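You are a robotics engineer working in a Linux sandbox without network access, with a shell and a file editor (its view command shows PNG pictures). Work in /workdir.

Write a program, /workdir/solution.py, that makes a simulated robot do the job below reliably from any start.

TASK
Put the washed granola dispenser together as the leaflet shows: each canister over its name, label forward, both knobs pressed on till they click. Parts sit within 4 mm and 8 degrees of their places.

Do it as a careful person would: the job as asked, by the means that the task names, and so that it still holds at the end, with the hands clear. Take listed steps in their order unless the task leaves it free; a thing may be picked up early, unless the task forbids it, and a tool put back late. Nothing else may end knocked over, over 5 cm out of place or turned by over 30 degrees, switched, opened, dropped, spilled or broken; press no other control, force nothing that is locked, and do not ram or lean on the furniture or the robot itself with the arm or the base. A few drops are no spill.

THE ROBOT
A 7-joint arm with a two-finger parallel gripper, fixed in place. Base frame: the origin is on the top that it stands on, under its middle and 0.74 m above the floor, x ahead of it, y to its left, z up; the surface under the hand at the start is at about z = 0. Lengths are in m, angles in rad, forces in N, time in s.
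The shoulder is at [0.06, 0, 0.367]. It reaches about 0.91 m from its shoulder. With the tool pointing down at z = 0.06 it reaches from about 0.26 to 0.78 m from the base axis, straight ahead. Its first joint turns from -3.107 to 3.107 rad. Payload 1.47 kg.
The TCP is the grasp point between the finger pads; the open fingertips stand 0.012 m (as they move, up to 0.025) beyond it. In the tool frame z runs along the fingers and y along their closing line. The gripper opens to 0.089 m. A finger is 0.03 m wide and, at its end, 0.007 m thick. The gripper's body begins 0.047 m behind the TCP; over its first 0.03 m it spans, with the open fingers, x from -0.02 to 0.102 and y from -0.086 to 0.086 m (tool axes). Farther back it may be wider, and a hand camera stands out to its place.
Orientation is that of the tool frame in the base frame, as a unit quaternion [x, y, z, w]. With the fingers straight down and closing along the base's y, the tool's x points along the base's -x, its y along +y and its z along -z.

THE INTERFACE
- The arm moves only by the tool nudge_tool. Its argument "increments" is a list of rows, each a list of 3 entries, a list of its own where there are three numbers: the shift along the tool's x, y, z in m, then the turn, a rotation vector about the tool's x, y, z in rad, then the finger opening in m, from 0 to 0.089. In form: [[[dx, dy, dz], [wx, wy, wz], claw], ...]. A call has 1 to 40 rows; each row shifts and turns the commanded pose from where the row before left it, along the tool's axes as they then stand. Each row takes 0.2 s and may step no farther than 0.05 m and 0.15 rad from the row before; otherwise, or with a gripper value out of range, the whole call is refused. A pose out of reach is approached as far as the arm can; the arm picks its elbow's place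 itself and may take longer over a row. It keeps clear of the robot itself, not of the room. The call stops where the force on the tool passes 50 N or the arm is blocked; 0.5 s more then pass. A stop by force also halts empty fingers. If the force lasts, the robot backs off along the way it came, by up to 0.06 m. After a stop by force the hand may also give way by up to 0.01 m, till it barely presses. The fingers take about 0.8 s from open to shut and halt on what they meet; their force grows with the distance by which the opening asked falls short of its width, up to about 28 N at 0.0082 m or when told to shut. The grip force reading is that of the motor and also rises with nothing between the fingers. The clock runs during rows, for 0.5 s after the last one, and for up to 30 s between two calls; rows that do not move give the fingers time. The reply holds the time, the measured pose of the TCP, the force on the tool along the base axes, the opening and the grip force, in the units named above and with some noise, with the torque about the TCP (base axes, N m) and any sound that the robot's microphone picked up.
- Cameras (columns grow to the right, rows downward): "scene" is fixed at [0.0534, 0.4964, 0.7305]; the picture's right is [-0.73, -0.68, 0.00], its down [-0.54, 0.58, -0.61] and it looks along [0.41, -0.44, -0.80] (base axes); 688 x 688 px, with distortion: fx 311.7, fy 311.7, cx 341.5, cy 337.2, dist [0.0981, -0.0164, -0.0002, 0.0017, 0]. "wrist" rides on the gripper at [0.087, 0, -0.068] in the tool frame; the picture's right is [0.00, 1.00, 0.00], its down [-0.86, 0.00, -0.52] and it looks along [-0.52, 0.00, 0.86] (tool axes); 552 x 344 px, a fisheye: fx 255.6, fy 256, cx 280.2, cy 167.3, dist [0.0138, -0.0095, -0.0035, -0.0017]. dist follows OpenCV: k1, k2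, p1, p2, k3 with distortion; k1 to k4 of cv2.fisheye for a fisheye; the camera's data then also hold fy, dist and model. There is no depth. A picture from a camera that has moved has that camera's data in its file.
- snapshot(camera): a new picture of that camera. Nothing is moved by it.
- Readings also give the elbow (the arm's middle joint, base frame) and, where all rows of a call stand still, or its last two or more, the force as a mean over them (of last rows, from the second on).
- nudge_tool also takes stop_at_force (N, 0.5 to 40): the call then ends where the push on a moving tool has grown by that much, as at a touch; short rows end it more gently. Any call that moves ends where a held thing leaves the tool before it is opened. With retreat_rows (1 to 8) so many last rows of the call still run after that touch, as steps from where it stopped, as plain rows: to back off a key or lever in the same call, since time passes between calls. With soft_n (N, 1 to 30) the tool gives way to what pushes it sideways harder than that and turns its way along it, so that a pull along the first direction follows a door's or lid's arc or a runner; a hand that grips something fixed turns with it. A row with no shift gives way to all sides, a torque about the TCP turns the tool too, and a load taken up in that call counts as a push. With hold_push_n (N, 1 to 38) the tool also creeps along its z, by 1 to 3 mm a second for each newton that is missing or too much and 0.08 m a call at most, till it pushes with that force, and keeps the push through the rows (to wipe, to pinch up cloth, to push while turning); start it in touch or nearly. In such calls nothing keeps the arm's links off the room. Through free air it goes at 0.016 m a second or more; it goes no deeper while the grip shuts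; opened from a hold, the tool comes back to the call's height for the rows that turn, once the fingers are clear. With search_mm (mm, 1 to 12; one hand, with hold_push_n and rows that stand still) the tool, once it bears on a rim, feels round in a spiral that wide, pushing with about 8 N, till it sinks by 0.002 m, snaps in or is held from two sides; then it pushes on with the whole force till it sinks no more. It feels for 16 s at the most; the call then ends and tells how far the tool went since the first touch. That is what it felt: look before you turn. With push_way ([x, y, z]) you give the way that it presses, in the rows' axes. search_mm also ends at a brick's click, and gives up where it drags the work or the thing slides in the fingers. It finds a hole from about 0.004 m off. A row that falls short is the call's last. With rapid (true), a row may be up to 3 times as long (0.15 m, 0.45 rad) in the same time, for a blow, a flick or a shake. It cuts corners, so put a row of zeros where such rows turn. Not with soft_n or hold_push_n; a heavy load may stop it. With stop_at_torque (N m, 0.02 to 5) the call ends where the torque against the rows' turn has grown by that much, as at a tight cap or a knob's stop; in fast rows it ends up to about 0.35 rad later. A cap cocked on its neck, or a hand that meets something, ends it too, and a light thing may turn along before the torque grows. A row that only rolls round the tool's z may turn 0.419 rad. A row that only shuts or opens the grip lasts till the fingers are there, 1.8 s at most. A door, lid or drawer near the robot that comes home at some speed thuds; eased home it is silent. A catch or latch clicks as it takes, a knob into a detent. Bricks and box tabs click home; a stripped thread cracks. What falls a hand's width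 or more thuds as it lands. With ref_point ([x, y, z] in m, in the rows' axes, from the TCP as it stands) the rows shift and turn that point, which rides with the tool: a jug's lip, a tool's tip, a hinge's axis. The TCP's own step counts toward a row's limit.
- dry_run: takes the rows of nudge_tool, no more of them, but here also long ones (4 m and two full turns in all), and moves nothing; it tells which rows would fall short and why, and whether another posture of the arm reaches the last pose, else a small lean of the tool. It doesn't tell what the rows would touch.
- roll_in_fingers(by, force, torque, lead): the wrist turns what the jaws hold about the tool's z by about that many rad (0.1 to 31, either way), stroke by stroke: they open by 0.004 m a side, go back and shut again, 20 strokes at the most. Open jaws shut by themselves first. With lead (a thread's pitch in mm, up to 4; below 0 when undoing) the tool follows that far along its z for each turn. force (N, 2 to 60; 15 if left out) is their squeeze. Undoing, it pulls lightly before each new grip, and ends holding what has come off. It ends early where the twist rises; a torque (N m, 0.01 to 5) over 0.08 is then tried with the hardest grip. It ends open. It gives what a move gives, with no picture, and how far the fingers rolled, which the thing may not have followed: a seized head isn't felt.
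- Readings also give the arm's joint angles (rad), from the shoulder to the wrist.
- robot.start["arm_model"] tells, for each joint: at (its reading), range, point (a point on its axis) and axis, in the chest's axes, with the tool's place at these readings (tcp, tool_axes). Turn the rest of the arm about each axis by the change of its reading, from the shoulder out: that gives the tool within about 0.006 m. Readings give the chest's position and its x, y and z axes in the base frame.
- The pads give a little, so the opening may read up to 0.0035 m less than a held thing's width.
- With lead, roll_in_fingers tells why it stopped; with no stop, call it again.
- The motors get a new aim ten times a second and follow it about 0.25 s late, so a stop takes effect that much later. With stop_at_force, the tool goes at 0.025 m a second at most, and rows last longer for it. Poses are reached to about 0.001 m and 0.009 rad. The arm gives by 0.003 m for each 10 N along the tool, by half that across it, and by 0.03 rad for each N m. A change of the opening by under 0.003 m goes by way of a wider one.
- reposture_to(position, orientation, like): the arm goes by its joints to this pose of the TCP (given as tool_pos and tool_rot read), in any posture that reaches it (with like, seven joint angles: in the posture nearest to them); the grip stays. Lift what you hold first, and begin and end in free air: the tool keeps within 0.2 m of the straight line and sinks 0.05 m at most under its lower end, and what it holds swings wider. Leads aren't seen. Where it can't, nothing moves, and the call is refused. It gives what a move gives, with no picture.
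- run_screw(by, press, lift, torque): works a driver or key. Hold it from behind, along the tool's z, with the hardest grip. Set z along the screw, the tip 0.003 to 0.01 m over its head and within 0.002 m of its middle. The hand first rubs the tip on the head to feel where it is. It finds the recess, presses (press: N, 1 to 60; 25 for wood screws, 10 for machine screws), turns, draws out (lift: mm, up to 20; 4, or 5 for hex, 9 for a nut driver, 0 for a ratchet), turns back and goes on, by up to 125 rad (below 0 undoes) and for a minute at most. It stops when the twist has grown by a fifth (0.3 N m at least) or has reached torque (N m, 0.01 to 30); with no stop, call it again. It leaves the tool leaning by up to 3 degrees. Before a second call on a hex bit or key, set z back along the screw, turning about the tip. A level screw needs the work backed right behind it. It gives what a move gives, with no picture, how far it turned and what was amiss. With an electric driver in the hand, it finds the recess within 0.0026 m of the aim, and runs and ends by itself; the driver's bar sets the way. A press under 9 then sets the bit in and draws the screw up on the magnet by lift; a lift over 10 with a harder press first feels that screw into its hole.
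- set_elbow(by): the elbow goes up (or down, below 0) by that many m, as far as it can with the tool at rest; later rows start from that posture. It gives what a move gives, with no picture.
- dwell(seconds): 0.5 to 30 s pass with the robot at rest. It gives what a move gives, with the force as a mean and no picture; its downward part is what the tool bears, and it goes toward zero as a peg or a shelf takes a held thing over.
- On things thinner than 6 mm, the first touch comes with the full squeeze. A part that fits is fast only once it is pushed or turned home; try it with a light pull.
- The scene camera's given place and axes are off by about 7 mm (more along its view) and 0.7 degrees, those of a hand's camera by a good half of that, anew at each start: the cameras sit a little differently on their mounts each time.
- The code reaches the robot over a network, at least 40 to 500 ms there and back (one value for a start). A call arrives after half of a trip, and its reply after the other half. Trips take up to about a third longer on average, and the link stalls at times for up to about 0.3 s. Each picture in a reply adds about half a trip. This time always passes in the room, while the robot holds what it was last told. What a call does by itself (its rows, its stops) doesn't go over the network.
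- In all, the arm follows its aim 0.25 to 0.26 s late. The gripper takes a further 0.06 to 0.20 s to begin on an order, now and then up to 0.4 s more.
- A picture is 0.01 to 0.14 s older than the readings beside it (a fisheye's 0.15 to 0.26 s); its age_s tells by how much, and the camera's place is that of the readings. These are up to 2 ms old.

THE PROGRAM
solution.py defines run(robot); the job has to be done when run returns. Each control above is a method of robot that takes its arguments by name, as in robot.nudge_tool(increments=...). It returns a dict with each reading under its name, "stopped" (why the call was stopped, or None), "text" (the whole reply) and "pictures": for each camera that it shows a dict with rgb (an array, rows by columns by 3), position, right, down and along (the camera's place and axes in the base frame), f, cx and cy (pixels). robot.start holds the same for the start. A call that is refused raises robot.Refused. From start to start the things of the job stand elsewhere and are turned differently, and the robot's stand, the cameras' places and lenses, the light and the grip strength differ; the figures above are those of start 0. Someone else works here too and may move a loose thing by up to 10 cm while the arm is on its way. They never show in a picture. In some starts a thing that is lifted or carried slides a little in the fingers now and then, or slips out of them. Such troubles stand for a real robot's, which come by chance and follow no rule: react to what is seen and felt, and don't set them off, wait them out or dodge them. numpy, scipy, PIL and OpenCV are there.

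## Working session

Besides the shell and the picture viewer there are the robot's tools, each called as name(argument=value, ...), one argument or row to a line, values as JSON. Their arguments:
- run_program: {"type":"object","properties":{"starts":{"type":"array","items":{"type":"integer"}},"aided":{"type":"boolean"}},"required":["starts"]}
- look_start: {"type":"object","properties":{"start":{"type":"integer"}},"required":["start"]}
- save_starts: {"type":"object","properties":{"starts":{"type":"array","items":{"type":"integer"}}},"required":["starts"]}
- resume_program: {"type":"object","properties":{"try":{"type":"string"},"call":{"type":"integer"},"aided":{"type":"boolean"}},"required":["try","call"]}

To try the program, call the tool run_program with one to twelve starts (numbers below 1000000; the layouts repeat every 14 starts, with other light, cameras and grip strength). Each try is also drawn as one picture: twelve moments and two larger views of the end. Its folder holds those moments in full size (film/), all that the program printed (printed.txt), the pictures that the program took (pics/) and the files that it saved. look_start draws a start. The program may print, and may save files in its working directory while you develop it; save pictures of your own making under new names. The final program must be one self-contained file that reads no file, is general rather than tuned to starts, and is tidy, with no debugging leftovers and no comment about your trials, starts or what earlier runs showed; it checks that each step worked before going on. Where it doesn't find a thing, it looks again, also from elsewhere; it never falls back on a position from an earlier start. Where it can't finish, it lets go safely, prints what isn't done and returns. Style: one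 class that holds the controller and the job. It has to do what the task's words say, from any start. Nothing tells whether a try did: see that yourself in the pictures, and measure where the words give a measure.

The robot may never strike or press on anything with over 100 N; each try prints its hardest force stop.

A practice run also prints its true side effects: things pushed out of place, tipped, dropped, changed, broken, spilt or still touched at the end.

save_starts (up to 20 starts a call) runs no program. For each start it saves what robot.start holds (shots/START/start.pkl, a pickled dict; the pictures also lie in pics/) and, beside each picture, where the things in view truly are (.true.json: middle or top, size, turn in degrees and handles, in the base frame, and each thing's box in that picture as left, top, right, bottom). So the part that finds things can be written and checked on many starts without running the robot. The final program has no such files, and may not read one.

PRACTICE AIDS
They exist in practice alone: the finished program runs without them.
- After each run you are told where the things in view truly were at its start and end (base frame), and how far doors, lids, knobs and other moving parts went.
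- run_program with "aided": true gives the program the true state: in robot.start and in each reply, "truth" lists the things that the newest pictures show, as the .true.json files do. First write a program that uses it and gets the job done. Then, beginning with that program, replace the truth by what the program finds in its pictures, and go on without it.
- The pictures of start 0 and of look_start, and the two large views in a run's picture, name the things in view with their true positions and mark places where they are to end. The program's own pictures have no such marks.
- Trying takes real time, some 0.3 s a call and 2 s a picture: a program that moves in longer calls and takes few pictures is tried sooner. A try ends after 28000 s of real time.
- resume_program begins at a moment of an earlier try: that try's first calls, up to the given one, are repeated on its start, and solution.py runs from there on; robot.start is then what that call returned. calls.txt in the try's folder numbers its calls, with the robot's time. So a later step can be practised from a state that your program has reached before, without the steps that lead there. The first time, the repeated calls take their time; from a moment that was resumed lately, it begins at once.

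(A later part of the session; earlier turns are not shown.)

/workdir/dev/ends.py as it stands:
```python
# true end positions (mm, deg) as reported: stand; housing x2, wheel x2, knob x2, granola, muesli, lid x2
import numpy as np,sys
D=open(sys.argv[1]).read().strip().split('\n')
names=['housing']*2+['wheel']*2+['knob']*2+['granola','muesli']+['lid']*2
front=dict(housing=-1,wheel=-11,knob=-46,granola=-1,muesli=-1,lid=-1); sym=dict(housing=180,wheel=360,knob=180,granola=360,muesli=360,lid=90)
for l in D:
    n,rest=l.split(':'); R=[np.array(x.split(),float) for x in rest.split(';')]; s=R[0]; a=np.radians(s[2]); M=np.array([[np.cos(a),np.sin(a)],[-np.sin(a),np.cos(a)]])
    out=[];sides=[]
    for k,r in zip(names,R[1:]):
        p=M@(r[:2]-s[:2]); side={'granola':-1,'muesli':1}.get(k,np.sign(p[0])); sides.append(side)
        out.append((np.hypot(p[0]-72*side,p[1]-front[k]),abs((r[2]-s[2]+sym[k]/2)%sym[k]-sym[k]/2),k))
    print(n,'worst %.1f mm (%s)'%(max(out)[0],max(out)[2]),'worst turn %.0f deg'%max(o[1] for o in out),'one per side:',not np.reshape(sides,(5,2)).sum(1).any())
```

run_program(
  starts=[104,105,106,107,108,109,110,111,112,113,118,119],
  aided=false,
)

```text
start 104: the program ran to its end; ended at 1452 s after 840 calls; force stops 0; side effects: none; picture: runs/037_start104/film.png
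truly, at the start (base frame, m): black spout middle [0.454, 0.081, 0.019], turned 147.0 degrees; wheel housing middle [0.142, 0.244, 0.025], turned 149.0 degrees; paddle wheel middle [0.38, 0.0, 0.02], turned 27.0 degrees; granola canister middle [0.174, 0.393, 0.068], turned -63.0 degrees; canister lid middle [0.199, -0.077, 0.016], turned 68.0 degrees; black spout middle [0.567, 0.154, 0.019], turned -64.0 degrees; wheel housing middle [0.577, 0.4, 0.025], turned -131.0 degrees; paddle wheel middle [0.651, 0.289, 0.02], turned 26.0 degrees; muesli canister middle [0.507, 0.489, 0.068], turned 36.0 degrees; canister lid middle [0.72, 0.421, 0.016], turned -25.0 degrees; ribbed knob middle [0.32, -0.133, 0.011], turned -169.0 degrees; ribbed knob middle [0.567, 0.595, 0.011], turned 121.0 degrees; dispenser stand middle [0.374, 0.263, 0.08], turned 45.0 degrees
truly, at the end (base frame, m): wheel housing middle [0.323, 0.211, 0.15], turned 45.0 degrees; paddle wheel middle [0.33, 0.203, 0.15], turned 46.0 degrees; granola canister middle [0.323, 0.212, 0.231], turned 45.0 degrees; canister lid middle [0.323, 0.213, 0.307], turned 135.0 degrees; wheel housing middle [0.425, 0.313, 0.15], turned -135.0 degrees; paddle wheel middle [0.432, 0.305, 0.15], turned 45.0 degrees; muesli canister middle [0.424, 0.313, 0.231], turned 45.0 degrees; canister lid middle [0.423, 0.312, 0.307], turned 45.0 degrees; ribbed knob middle [0.457, 0.281, 0.15], turned 45.0 degrees; ribbed knob middle [0.355, 0.179, 0.15], turned 46.0 degrees; dispenser stand middle [0.374, 0.263, 0.08], turned 45.0 degrees
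Setback: the spout slipped out of the fingers.
Setback: the knob slipped out of the fingers.
Setback: the lid slipped out of the fingers.
Setback: the lid slipped out of the fingers.
Setback: the lid slipped out of the fingers.
The dispenser is put together.

start 105: the program ran to its end; ended at 886 s after 513 calls; force stops 0; side effects: none; picture: runs/037_start105/film.png
truly, at the start (base frame, m): black spout middle [0.501, 0.013, 0.019], turned -115.0 degrees; wheel housing middle [0.724, -0.16, 0.025], turned -151.0 degrees; paddle wheel middle [0.658, -0.01, 0.02], turned -150.0 degrees; granola canister middle [0.79, -0.296, 0.068], turned -121.0 degrees; canister lid middle [0.876, -0.113, 0.016], turned 153.0 degrees; black spout middle [0.192, 0.032, 0.019], turned -121.0 degrees; wheel housing middle [0.572, -0.335, 0.025], turned 49.0 degrees; paddle wheel middle [0.313, -0.021, 0.02], turned 166.0 degrees; muesli canister middle [0.264, -0.249, 0.068], turned -76.0 degrees; canister lid middle [0.077, -0.24, 0.016], turned 32.0 degrees; ribbed knob middle [0.752, -0.077, 0.011], turned 128.0 degrees; ribbed knob middle [0.185, -0.067, 0.011], turned -88.0 degrees; leaflet middle [0.15, -0.437, 0.133], turned -179.0 degrees; dispenser stand middle [0.5, -0.171, 0.08], turned -180.0 degrees
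truly, at the end (base frame, m): wheel housing middle [0.572, -0.17, 0.15], turned 0.0 degrees; paddle wheel middle [0.571, -0.16, 0.15], turned 179.0 degrees; granola canister middle [0.571, -0.171, 0.231], turned 180.0 degrees; canister lid middle [0.572, -0.171, 0.307], turned 89.0 degrees; wheel housing middle [0.428, -0.17, 0.15], turned 0.0 degrees; paddle wheel middle [0.427, -0.16, 0.15], turned -179.0 degrees; muesli canister middle [0.428, -0.17, 0.231], turned -180.0 degrees; canister lid middle [0.428, -0.17, 0.307], turned 0.0 degrees; ribbed knob middle [0.572, -0.125, 0.15], turned -1.0 degrees; ribbed knob middle [0.427, -0.125, 0.15], turned -179.0 degrees; dispenser stand middle [0.5, -0.171, 0.08], turned -180.0 degrees
The dispenser is put together.

start 106: the program ran to its end; ended at 897 s after 492 calls; force stops 0; side effects: none; picture: runs/037_start106/film.png
truly, at the start (base frame, m): black spout middle [0.23, -0.192, 0.019], turned -39.0 degrees; wheel housing middle [0.189, -0.059, 0.025], turned -45.0 degrees; paddle wheel middle [0.1, -0.18, 0.02], turned -55.0 degrees; granola canister middle [0.526, -0.003, 0.068], turned -67.0 degrees; canister lid middle [0.206, 0.091, 0.016], turned -106.0 degrees; black spout middle [0.358, -0.337, 0.019], turned 29.0 degrees; wheel housing middle [0.556, -0.371, 0.025], turned -6.0 degrees; paddle wheel middle [0.394, -0.456, 0.02], turned -56.0 degrees; muesli canister middle [0.75, -0.415, 0.068], turned -9.0 degrees; canister lid middle [0.658, -0.551, 0.016], turned -74.0 degrees; ribbed knob middle [0.153, -0.226, 0.011], turned -175.0 degrees; ribbed knob middle [0.512, -0.517, 0.011], turned -175.0 degrees; dispenser stand middle [0.404, -0.161, 0.08], turned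 -45.0 degrees
truly, at the end (base frame, m): wheel housing middle [0.352, -0.111, 0.15], turned -45.0 degrees; paddle wheel middle [0.344, -0.118, 0.15], turned -45.0 degrees; granola canister middle [0.353, -0.111, 0.231], turned -45.0 degrees; canister lid middle [0.456, -0.212, 0.307], turned -135.0 degrees; wheel housing middle [0.455, -0.213, 0.15], turned -45.0 degrees; paddle wheel middle [0.448, -0.221, 0.15], turned -45.0 degrees; muesli canister middle [0.456, -0.213, 0.231], turned -45.0 degrees; canister lid middle [0.353, -0.112, 0.307], turned -135.0 degrees; ribbed knob middle [0.32, -0.143, 0.15], turned -45.0 degrees; ribbed knob middle [0.423, -0.246, 0.15], turned 135.0 degrees; dispenser stand middle [0.404, -0.161, 0.08], turned -45.0 degrees
The dispenser is put together.

start 107: the program ran to its end; ended at 953 s after 574 calls; force stops 0; side effects: none; picture: runs/037_start107/film.png
truly, at the start (base frame, m): black spout middle [0.364, 0.313, 0.019], turned 144.0 degrees; wheel housing middle [0.299, -0.012, 0.025], turned 78.0 degrees; paddle wheel middle [0.185, -0.038, 0.02], turned 15.0 degrees; granola canister middle [0.242, 0.271, 0.068], turned 1.0 degrees; canister lid middle [0.181, 0.116, 0.016], turned 82.0 degrees; black spout middle [0.591, -0.083, 0.019], turned 108.0 degrees; wheel housing middle [0.763, -0.076, 0.025], turned -142.0 degrees; paddle wheel middle [0.675, -0.002, 0.02], turned -2.0 degrees; muesli canister middle [0.679, 0.185, 0.068], turned 85.0 degrees; canister lid middle [0.878, 0.184, 0.016], turned 131.0 degrees; ribbed knob middle [0.415, -0.008, 0.011], turned -150.0 degrees; ribbed knob middle [0.512, -0.063, 0.011], turned 26.0 degrees; dispenser stand middle [0.45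, 0.121, 0.08], turned 0.0 degrees
truly, at the end (base frame, m): wheel housing middle [0.378, 0.12, 0.15], turned -180.0 degrees; paddle wheel middle [0.377, 0.11, 0.15], turned 1.0 degrees; granola canister middle [0.378, 0.12, 0.231], turned 0.0 degrees; canister lid middle [0.378, 0.12, 0.307], turned 90.0 degrees; wheel housing middle [0.522, 0.12, 0.15], turned 0.0 degrees; paddle wheel middle [0.522, 0.11, 0.15], turned -1.0 degrees; muesli canister middle [0.521, 0.12, 0.231], turned 0.0 degrees; canister lid middle [0.522, 0.119, 0.307], turned 90.0 degrees; ribbed knob middle [0.377, 0.075, 0.15], turned 1.0 degrees; ribbed knob middle [0.521, 0.075, 0.15], turned 179.0 degrees; dispenser stand middle [0.45, 0.121, 0.08], turned 0.0 degrees
The dispenser is put together.

start 108: the program ran to its end; ended at 841 s after 542 calls; force stops 0; side effects: none; picture: runs/037_start108/film.png
truly, at the start (base frame, m): black spout middle [0.556, -0.158, 0.019], turned -89.0 degrees; wheel housing middle [0.438, -0.06, 0.025], turned 86.0 degrees; paddle wheel middle [0.262, -0.091, 0.02], turned -7.0 degrees; granola canister middle [0.249, 0.138, 0.068], turned 30.0 degrees; canister lid middle [0.457, 0.254, 0.016], turned 60.0 degrees; black spout middle [0.435, -0.156, 0.019], turned 178.0 degrees; wheel housing middle [0.734, 0.035, 0.025], turned 64.0 degrees; paddle wheel middle [0.73, -0.102, 0.02], turned -17.0 degrees; muesli canister middle [0.735, 0.155, 0.068], turned 0.0 degrees; canister lid middle [0.876, -0.003, 0.016], turned 46.0 degrees; ribbed knob middle [0.331, -0.056, 0.011], turned 129.0 degrees; ribbed knob middle [0.839, -0.155, 0.011], turned -33.0 degrees; dispenser stand middle [0.5, 0.071, 0.08], turned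 0.0 degrees
truly, at the end (base frame, m): wheel housing middle [0.572, 0.07, 0.15], turned -180.0 degrees; paddle wheel middle [0.427, 0.06, 0.15], turned -1.0 degrees; granola canister middle [0.427, 0.07, 0.231], turned -1.0 degrees; canister lid middle [0.572, 0.071, 0.307], turned 180.0 degrees; wheel housing middle [0.428, 0.07, 0.15], turned 180.0 degrees; paddle wheel middle [0.572, 0.06, 0.15], turned 0.0 degrees; muesli canister middle [0.573, 0.071, 0.231], turned 0.0 degrees; canister lid middle [0.427, 0.071, 0.307], turned 179.0 degrees; ribbed knob middle [0.427, 0.025, 0.15], turned -1.0 degrees; ribbed knob middle [0.572, 0.025, 0.15], turned -180.0 degrees; dispenser stand middle [0.5, 0.071, 0.08], turned 0.0 degrees
The dispenser is put together.

start 109: the program ran to its end; ended at 1017 s after 521 calls; force stops 0; side effects: none; picture: runs/037_start109/film.png
truly, at the start (base frame, m): black spout middle [0.465, 0.03, 0.019], turned -138.0 degrees; wheel housing middle [0.163, 0.077, 0.025], turned 104.0 degrees; paddle wheel middle [0.195, -0.021, 0.02], turned -28.0 degrees; granola canister middle [0.184, 0.365, 0.068], turned 30.0 degrees; canister lid middle [0.02, 0.252, 0.016], turned 5.0 degrees; black spout middle [0.696, 0.022, 0.019], turned 96.0 degrees; wheel housing middle [0.466, 0.347, 0.025], turned -2.0 degrees; paddle wheel middle [0.593, -0.027, 0.02], turned -7.0 degrees; muesli canister middle [0.659, 0.153, 0.068], turned 169.0 degrees; canister lid middle [0.826, 0.081, 0.016], turned -76.0 degrees; ribbed knob middle [0.282, -0.018, 0.011], turned 99.0 degrees; ribbed knob middle [0.414, -0.054, 0.011], turned 35.0 degrees; dispenser stand middle [0.4, 0.171, 0.08], turned 0.0 degrees
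truly, at the end (base frame, m): wheel housing middle [0.328, 0.171, 0.15], turned 180.0 degrees; paddle wheel middle [0.328, 0.16, 0.15], turned 0.0 degrees; granola canister middle [0.328, 0.171, 0.231], turned 0.0 degrees; canister lid middle [0.328, 0.172, 0.307], turned 0.0 degrees; wheel housing middle [0.471, 0.17, 0.15], turned 180.0 degrees; paddle wheel middle [0.471, 0.16, 0.15], turned 0.0 degrees; muesli canister middle [0.471, 0.17, 0.231], turned 0.0 degrees; canister lid middle [0.47, 0.17, 0.307], turned -90.0 degrees; ribbed knob middle [0.328, 0.125, 0.15], turned 180.0 degrees; ribbed knob middle [0.471, 0.125, 0.15], turned -180.0 degrees; dispenser stand middle [0.4, 0.171, 0.08], turned 0.0 degrees
The dispenser is put together.

start 110: the program ran to its end; ended at 791 s after 517 calls; force stops 0; side effects: none; picture: runs/037_start110/film.png
truly, at the start (base frame, m): black spout middle [0.349, -0.036, 0.019], turned 27.0 degrees; wheel housing middle [0.178, 0.128, 0.025], turned 138.0 degrees; paddle wheel middle [0.224, -0.014, 0.02], turned -7.0 degrees; granola canister middle [0.304, 0.364, 0.068], turned -129.0 degrees; canister lid middle [0.129, 0.27, 0.016], turned 63.0 degrees; black spout middle [0.474, -0.031, 0.019], turned -9.0 degrees; wheel housing middle [0.813, 0.16, 0.025], turned 158.0 degrees; paddle wheel middle [0.641, 0.0, 0.02], turned -2.0 degrees; muesli canister middle [0.642, 0.177, 0.068], turned 158.0 degrees; canister lid middle [0.775, -0.014, 0.016], turned 17.0 degrees; ribbed knob middle [0.163, 0.048, 0.011], turned 93.0 degrees; ribbed knob middle [0.466, 0.046, 0.011], turned 130.0 degrees; dispenser stand middle [0.4, 0.172, 0.08], turned 0.0 degrees
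truly, at the end (base frame, m): wheel housing middle [0.329, 0.169, 0.15], turned 180.0 degrees; paddle wheel middle [0.329, 0.16, 0.15], turned 0.0 degrees; granola canister middle [0.329, 0.17, 0.231], turned 0.0 degrees; canister lid middle [0.328, 0.17, 0.307], turned 0.0 degrees; wheel housing middle [0.473, 0.17, 0.15], turned 0.0 degrees; paddle wheel middle [0.473, 0.16, 0.15], turned 1.0 degrees; muesli canister middle [0.473, 0.169, 0.231], turned 0.0 degrees; canister lid middle [0.474, 0.169, 0.307], turned 0.0 degrees; ribbed knob middle [0.329, 0.125, 0.15], turned -180.0 degrees; ribbed knob middle [0.474, 0.125, 0.15], turned 1.0 degrees; dispenser stand middle [0.4, 0.172, 0.08], turned 0.0 degrees
Setback: the wheel is not where it was.
The dispenser is put together.

start 111: the program ran to its end; ended at 830 s after 524 calls; force stops 0; side effects: none; picture: runs/037_start111/film.png
truly, at the start (base frame, m): black spout middle [0.526, -0.074, 0.019], turned 125.0 degrees; wheel housing middle [0.367, -0.076, 0.025], turned -129.0 degrees; paddle wheel middle [0.267, -0.11, 0.02], turned -6.0 degrees; granola canister middle [0.25, 0.187, 0.068], turned -170.0 degrees; canister lid middle [0.226, 0.03, 0.016], turned 27.0 degrees; black spout middle [0.595, -0.169, 0.019], turned -154.0 degrees; wheel housing middle [0.575, 0.289, 0.025], turned 1.0 degrees; paddle wheel middle [0.738, -0.078, 0.02], turned -9.0 degrees; muesli canister middle [0.44, 0.29, 0.068], turned 178.0 degrees; canister lid middle [0.865, -0.049, 0.016], turned 169.0 degrees; ribbed knob middle [0.382, -0.168, 0.011], turned -20.0 degrees; ribbed knob middle [0.615, -0.067, 0.011], turned -74.0 degrees; dispenser stand middle [0.5, 0.071, 0.08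], turned 0.0 degrees
truly, at the end (base frame, m): wheel housing middle [0.572, 0.07, 0.15], turned 0.0 degrees; paddle wheel middle [0.427, 0.06, 0.15], turned 1.0 degrees; granola canister middle [0.427, 0.07, 0.231], turned 0.0 degrees; canister lid middle [0.427, 0.07, 0.307], turned 90.0 degrees; wheel housing middle [0.427, 0.07, 0.15], turned 0.0 degrees; paddle wheel middle [0.572, 0.06, 0.15], turned 0.0 degrees; muesli canister middle [0.573, 0.071, 0.231], turned 0.0 degrees; canister lid middle [0.573, 0.071, 0.307], turned -180.0 degrees; ribbed knob middle [0.428, 0.025, 0.15], turned -179.0 degrees; ribbed knob middle [0.572, 0.025, 0.15], turned 180.0 degrees; dispenser stand middle [0.5, 0.071, 0.08], turned 0.0 degrees
The dispenser is put together.

start 112: the program ran to its end; ended at 926 s after 553 calls; force stops 0; side effects: none; picture: runs/037_start112/film.png
truly, at the start (base frame, m): black spout middle [0.553, 0.07, 0.019], turned -20.0 degrees; wheel housing middle [0.645, -0.355, 0.025], turned -48.0 degrees; paddle wheel middle [0.687, 0.029, 0.02], turned -159.0 degrees; granola canister middle [0.805, -0.27, 0.068], turned -82.0 degrees; canister lid middle [0.826, -0.099, 0.016], turned -86.0 degrees; black spout middle [0.444, 0.057, 0.019], turned -126.0 degrees; wheel housing middle [0.5, -0.249, 0.025], turned -91.0 degrees; paddle wheel middle [0.342, 0.068, 0.02], turned -157.0 degrees; muesli canister middle [0.319, -0.198, 0.068], turned 172.0 degrees; canister lid middle [0.162, -0.19, 0.016], turned 41.0 degrees; ribbed knob middle [0.766, 0.101, 0.011], turned 111.0 degrees; ribbed knob middle [0.216, 0.111, 0.011], turned -124.0 degrees; leaflet middle [0.141, -0.395, 0.133], turned -174.0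 degrees; dispenser stand middle [0.55, -0.122, 0.08], turned -180.0 degrees
truly, at the end (base frame, m): wheel housing middle [0.623, -0.121, 0.15], turned 0.0 degrees; paddle wheel middle [0.623, -0.11, 0.15], turned -180.0 degrees; granola canister middle [0.623, -0.12, 0.231], turned 180.0 degrees; canister lid middle [0.479, -0.122, 0.307], turned 90.0 degrees; wheel housing middle [0.478, -0.121, 0.15], turned 0.0 degrees; paddle wheel middle [0.479, -0.11, 0.15], turned 180.0 degrees; muesli canister middle [0.478, -0.121, 0.231], turned -180.0 degrees; canister lid middle [0.624, -0.12, 0.307], turned 90.0 degrees; ribbed knob middle [0.623, -0.075, 0.15], turned -180.0 degrees; ribbed knob middle [0.479, -0.075, 0.15], turned 180.0 degrees; dispenser stand middle [0.55, -0.122, 0.08], turned -180.0 degrees
Setback: the spout slipped out of the fingers.
Setback: the fingers met something on their way to the housing.
Setback: the housing is not where it was.
The dispenser is put together.

start 113: the program ran to its end; ended at 899 s after 550 calls; force stops 0; side effects: none; picture: runs/037_start113/film.png
truly, at the start (base frame, m): black spout middle [0.036, -0.454, 0.019], turned -157.0 degrees; wheel housing middle [0.028, -0.243, 0.025], turned -32.0 degrees; paddle wheel middle [0.003, -0.35, 0.02], turned -45.0 degrees; granola canister middle [0.271, -0.138, 0.068], turned -113.0 degrees; canister lid middle [0.124, -0.192, 0.016], turned -43.0 degrees; black spout middle [0.185, -0.529, 0.019], turned 108.0 degrees; wheel housing middle [0.407, -0.637, 0.025], turned 13.0 degrees; paddle wheel middle [0.249, -0.587, 0.02], turned -41.0 degrees; muesli canister middle [0.463, -0.499, 0.068], turned -21.0 degrees; canister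 lid middle [0.611, -0.63, 0.016], turned -142.0 degrees; ribbed knob middle [-0.083, -0.199, 0.011], turned 113.0 degrees; ribbed knob middle [0.258, -0.679, 0.011], turned 178.0 degrees; dispenser stand middle [0.263, -0.374, 0.08], turned -45.0 degrees; leaflet middle [0.731, -0.464, 0.133], turned -48.0 degrees
truly, at the end (base frame, m): wheel housing middle [0.211, -0.324, 0.15], turned -45.0 degrees; paddle wheel middle [0.204, -0.331, 0.15], turned -45.0 degrees; granola canister middle [0.212, -0.324, 0.231], turned -45.0 degrees; canister lid middle [0.213, -0.324, 0.307], turned 45.0 degrees; wheel housing middle [0.313, -0.426, 0.15], turned 136.0 degrees; paddle wheel middle [0.306, -0.433, 0.15], turned -44.0 degrees; muesli canister middle [0.313, -0.426, 0.231], turned -44.0 degrees; canister lid middle [0.313, -0.427, 0.307], turned -44.0 degrees; ribbed knob middle [0.179, -0.356, 0.15], turned -45.0 degrees; ribbed knob middle [0.282, -0.459, 0.15], turned 136.0 degrees; dispenser stand middle [0.263, -0.374, 0.08], turned -45.0 degrees
The dispenser is put together.

start 118: the program ran to its end; ended at 1064 s after 573 calls; force stops 0; side effects: none; picture: runs/037_start118/film.png
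truly, at the start (base frame, m): black spout middle [0.454, 0.081, 0.019], turned 147.0 degrees; wheel housing middle [0.142, 0.244, 0.025], turned 149.0 degrees; paddle wheel middle [0.38, 0.0, 0.02], turned 27.0 degrees; granola canister middle [0.174, 0.393, 0.068], turned -63.0 degrees; canister lid middle [0.199, -0.077, 0.016], turned 68.0 degrees; black spout middle [0.567, 0.154, 0.019], turned -64.0 degrees; wheel housing middle [0.577, 0.4, 0.025], turned -131.0 degrees; paddle wheel middle [0.651, 0.289, 0.02], turned 26.0 degrees; muesli canister middle [0.507, 0.489, 0.068], turned 36.0 degrees; canister lid middle [0.72, 0.421, 0.016], turned -25.0 degrees; ribbed knob middle [0.32, -0.133, 0.011], turned -169.0 degrees; ribbed knob middle [0.567, 0.595, 0.011], turned 121.0 degrees; dispenser stand middle [0.374, 0.263, 0.08], turned 45.0 degrees
truly, at the end (base frame, m): wheel housing middle [0.324, 0.212, 0.15], turned -135.0 degrees; paddle wheel middle [0.332, 0.205, 0.15], turned 45.0 degrees; granola canister middle [0.324, 0.213, 0.231], turned 45.0 degrees; canister lid middle [0.323, 0.213, 0.307], turned 135.0 degrees; wheel housing middle [0.425, 0.312, 0.15], turned -135.0 degrees; paddle wheel middle [0.433, 0.306, 0.15], turned 45.0 degrees; muesli canister middle [0.425, 0.313, 0.231], turned 45.0 degrees; canister lid middle [0.425, 0.314, 0.307], turned 135.0 degrees; ribbed knob middle [0.458, 0.281, 0.15], turned 45.0 degrees; ribbed knob middle [0.357, 0.18, 0.15], turned 45.0 degrees; dispenser stand middle [0.374, 0.263, 0.08], turned 45.0 degrees
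Setback: the wheel is not where it was.
Setback: the lid is not where it was.
The dispenser is put together.

start 119: the program ran to its end; ended at 978 s after 527 calls; force stops 0; side effects: none; picture: runs/037_start119/film.png
truly, at the start (base frame, m): black spout middle [0.501, 0.013, 0.019], turned -115.0 degrees; wheel housing middle [0.724, -0.16, 0.025], turned -151.0 degrees; paddle wheel middle [0.658, -0.01, 0.02], turned -150.0 degrees; granola canister middle [0.79, -0.296, 0.068], turned -121.0 degrees; canister lid middle [0.876, -0.113, 0.016], turned 153.0 degrees; black spout middle [0.192, 0.032, 0.019], turned -121.0 degrees; wheel housing middle [0.572, -0.335, 0.025], turned 49.0 degrees; paddle wheel middle [0.313, -0.021, 0.02], turned 166.0 degrees; muesli canister middle [0.264, -0.249, 0.068], turned -76.0 degrees; canister lid middle [0.077, -0.24, 0.016], turned 32.0 degrees; ribbed knob middle [0.752, -0.077, 0.011], turned 128.0 degrees; ribbed knob middle [0.185, -0.067, 0.011], turned -88.0 degrees; leaflet middle [0.15, -0.437, 0.133], turned -179.0 degrees
truly, at the end (base frame, m): wheel housing middle [0.428, -0.17, 0.15], turned 0.0 degrees; paddle wheel middle [0.571, -0.16, 0.15], turned 180.0 degrees; granola canister middle [0.571, -0.171, 0.231], turned 180.0 degrees; canister lid middle [0.571, -0.172, 0.307], turned 90.0 degrees; wheel housing middle [0.572, -0.17, 0.15], turned 180.0 degrees; paddle wheel middle [0.427, -0.16, 0.15], turned -180.0 degrees; muesli canister middle [0.428, -0.171, 0.231], turned -180.0 degrees; canister lid middle [0.428, -0.171, 0.307], turned 0.0 degrees; ribbed knob middle [0.571, -0.125, 0.15], turned 0.0 degrees; ribbed knob middle [0.427, -0.125, 0.15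], turned -180.0 degrees; dispenser stand middle [0.5, -0.171, 0.08], turned -180.0 degrees
Setback: the housing is not where it was.
The dispenser is put together.
```

```bash
cd /workdir; cat > dev/e037.txt <<'EOF'
104:374 263 45;323 211 45;425 313 -135;330 203 46;432 305 45;457 281 45;355 179 46;323 212 45;424 313 45;323 213 135;423 312 45
105:500 -171 -180;572 -170 0;428 -170 0;571 -160 179;427 -160 -179;572 -125 -1;427 -125 -179;571 -171 180;428 -170 -180;572 -171 89;428 -170 0
106:404 -161 -45;352 -111 -45;455 -213 -45;344 -118 -45;448 -221 -45;320 -143 -45;423 -246 135;353 -111 -45;456 -213 -45;456 -212 -135;353 -112 -135
107:450 121 0;378 120 -180;522 120 0;377 110 1;522 110 -1;377 75 1;521 75 179;378 120 0;521 120 0;378 120 90;522 119 90
108:500 71 0;572 70 -180;428 70 180;427 60 -1;572 60 0;427 25 -1;572 25 -180;427 70 -1;573 71 0;572 71 180;427 71 179
109:400 171 0;328 171 180;471 170 180;328 160 0;471 160 0;328 125 180;471 125 -180;328 171 0;471 170 0;328 172 0;470 170 -90
110:400 172 0;329 169 180;473 170 0;329 160 0;473 160 1;329 125 -180;474 125 1;329 170 0;473 169 0;328 170 0;474 169 0
111:500 71 0;572 70 0;427 70 0;427 60 1;572 60 0;428 25 -179;572 25 180;427 70 0;573 71 0;427 70 90;573 71 -180
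112:550 -122 -180;623 -121 0;478 -121 0;623 -110 -180;479 -110 180;623 -75 -180;479 -75 180;623 -120 180;478 -121 -180;479 -122 90;624 -120 90
113:263 -374 -45;211 -324 -45;313 -426 136;204 -331 -45;306 -433 -44;179 -356 -45;282 -459 136;212 -324 -45;313 -426 -44;213 -324 45;313 -427 -44
118:374 263 45;324 212 -135;425 312 -135;332 205 45;433 306 45;458 281 45;357 180 45;324 213 45;425 313 45;323 213 135;425 314 135
119:500 -171 -180;428 -170 0;572 -170 180;571 -160 180;427 -160 -180;571 -125 0;427 -125 -180;571 -171 180;428 -171 -180;571 -172 90;428 -171 0
EOF
python dev/ends.py dev/e037.txt; cmp solution.py runs/037_start119/solution.py && echo "solution unchanged"; grep -c "^class " solution.py; grep -n -i -E "#.*(start [0-9]|trial|earlier run)" solution.py
```

```text
104 worst 2.9 mm (lid) worst turn 1 deg one per side: True
105 worst 1.4 mm (granola) worst turn 1 deg one per side: True
106 worst 1.9 mm (lid) worst turn 0 deg one per side: True
107 worst 1.0 mm (wheel) worst turn 1 deg one per side: True
108 worst 1.4 mm (lid) worst turn 1 deg one per side: True
109 worst 2.0 mm (lid) worst turn 0 deg one per side: True
110 worst 2.8 mm (lid) worst turn 1 deg one per side: True
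111 worst 1.4 mm (muesli) worst turn 1 deg one per side: True
112 worst 2.2 mm (lid) worst turn 0 deg one per side: True
113 worst 1.7 mm (knob) worst turn 1 deg one per side: True
118 worst 1.8 mm (lid) worst turn 0 deg one per side: True
119 worst 2.2 mm (lid) worst turn 0 deg one per side: True
solution unchanged
1
```

View /workdir/runs/037_start104/film.png

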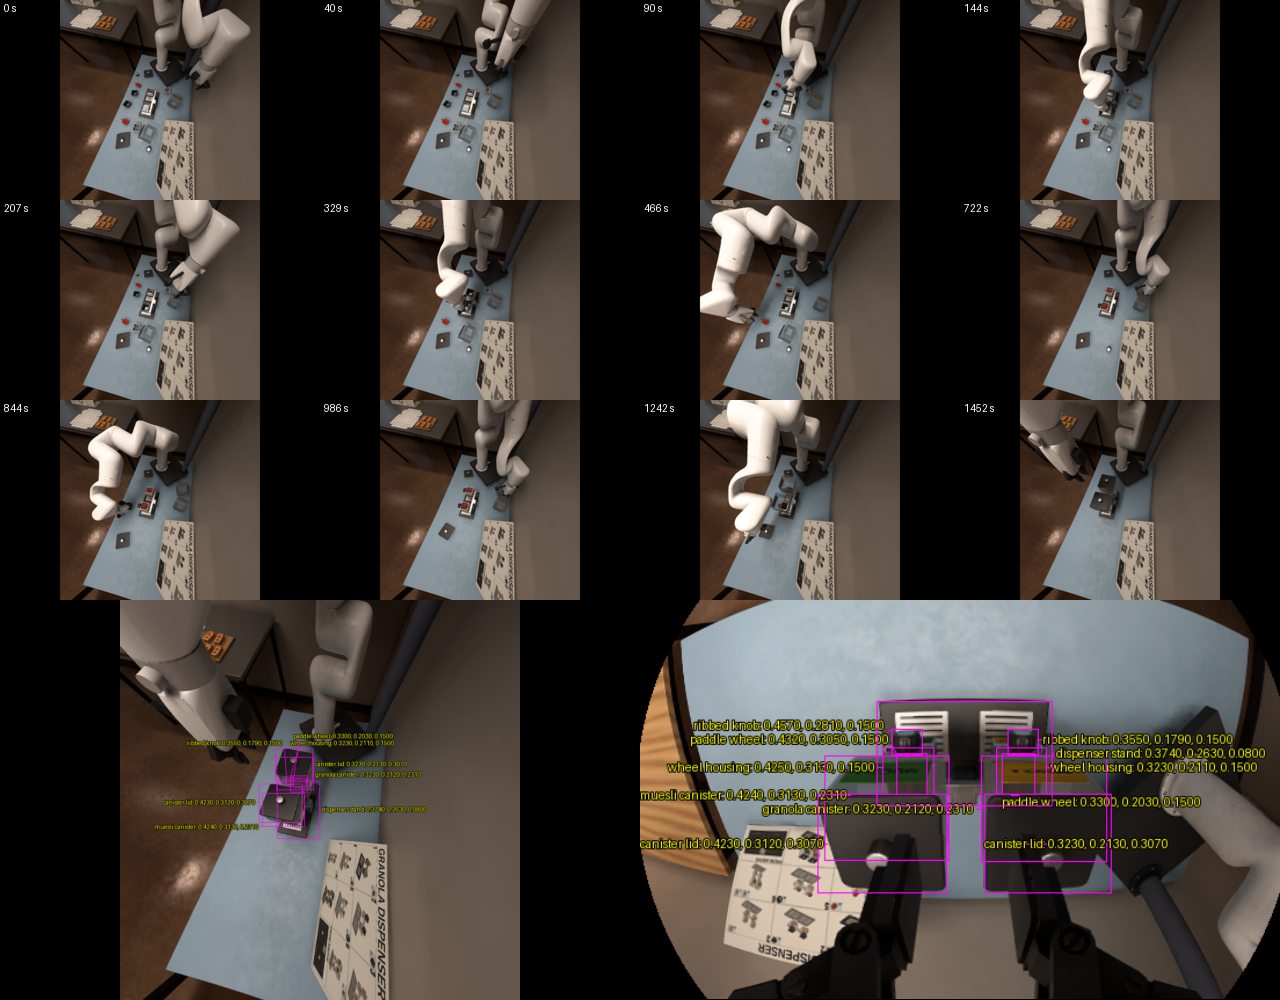

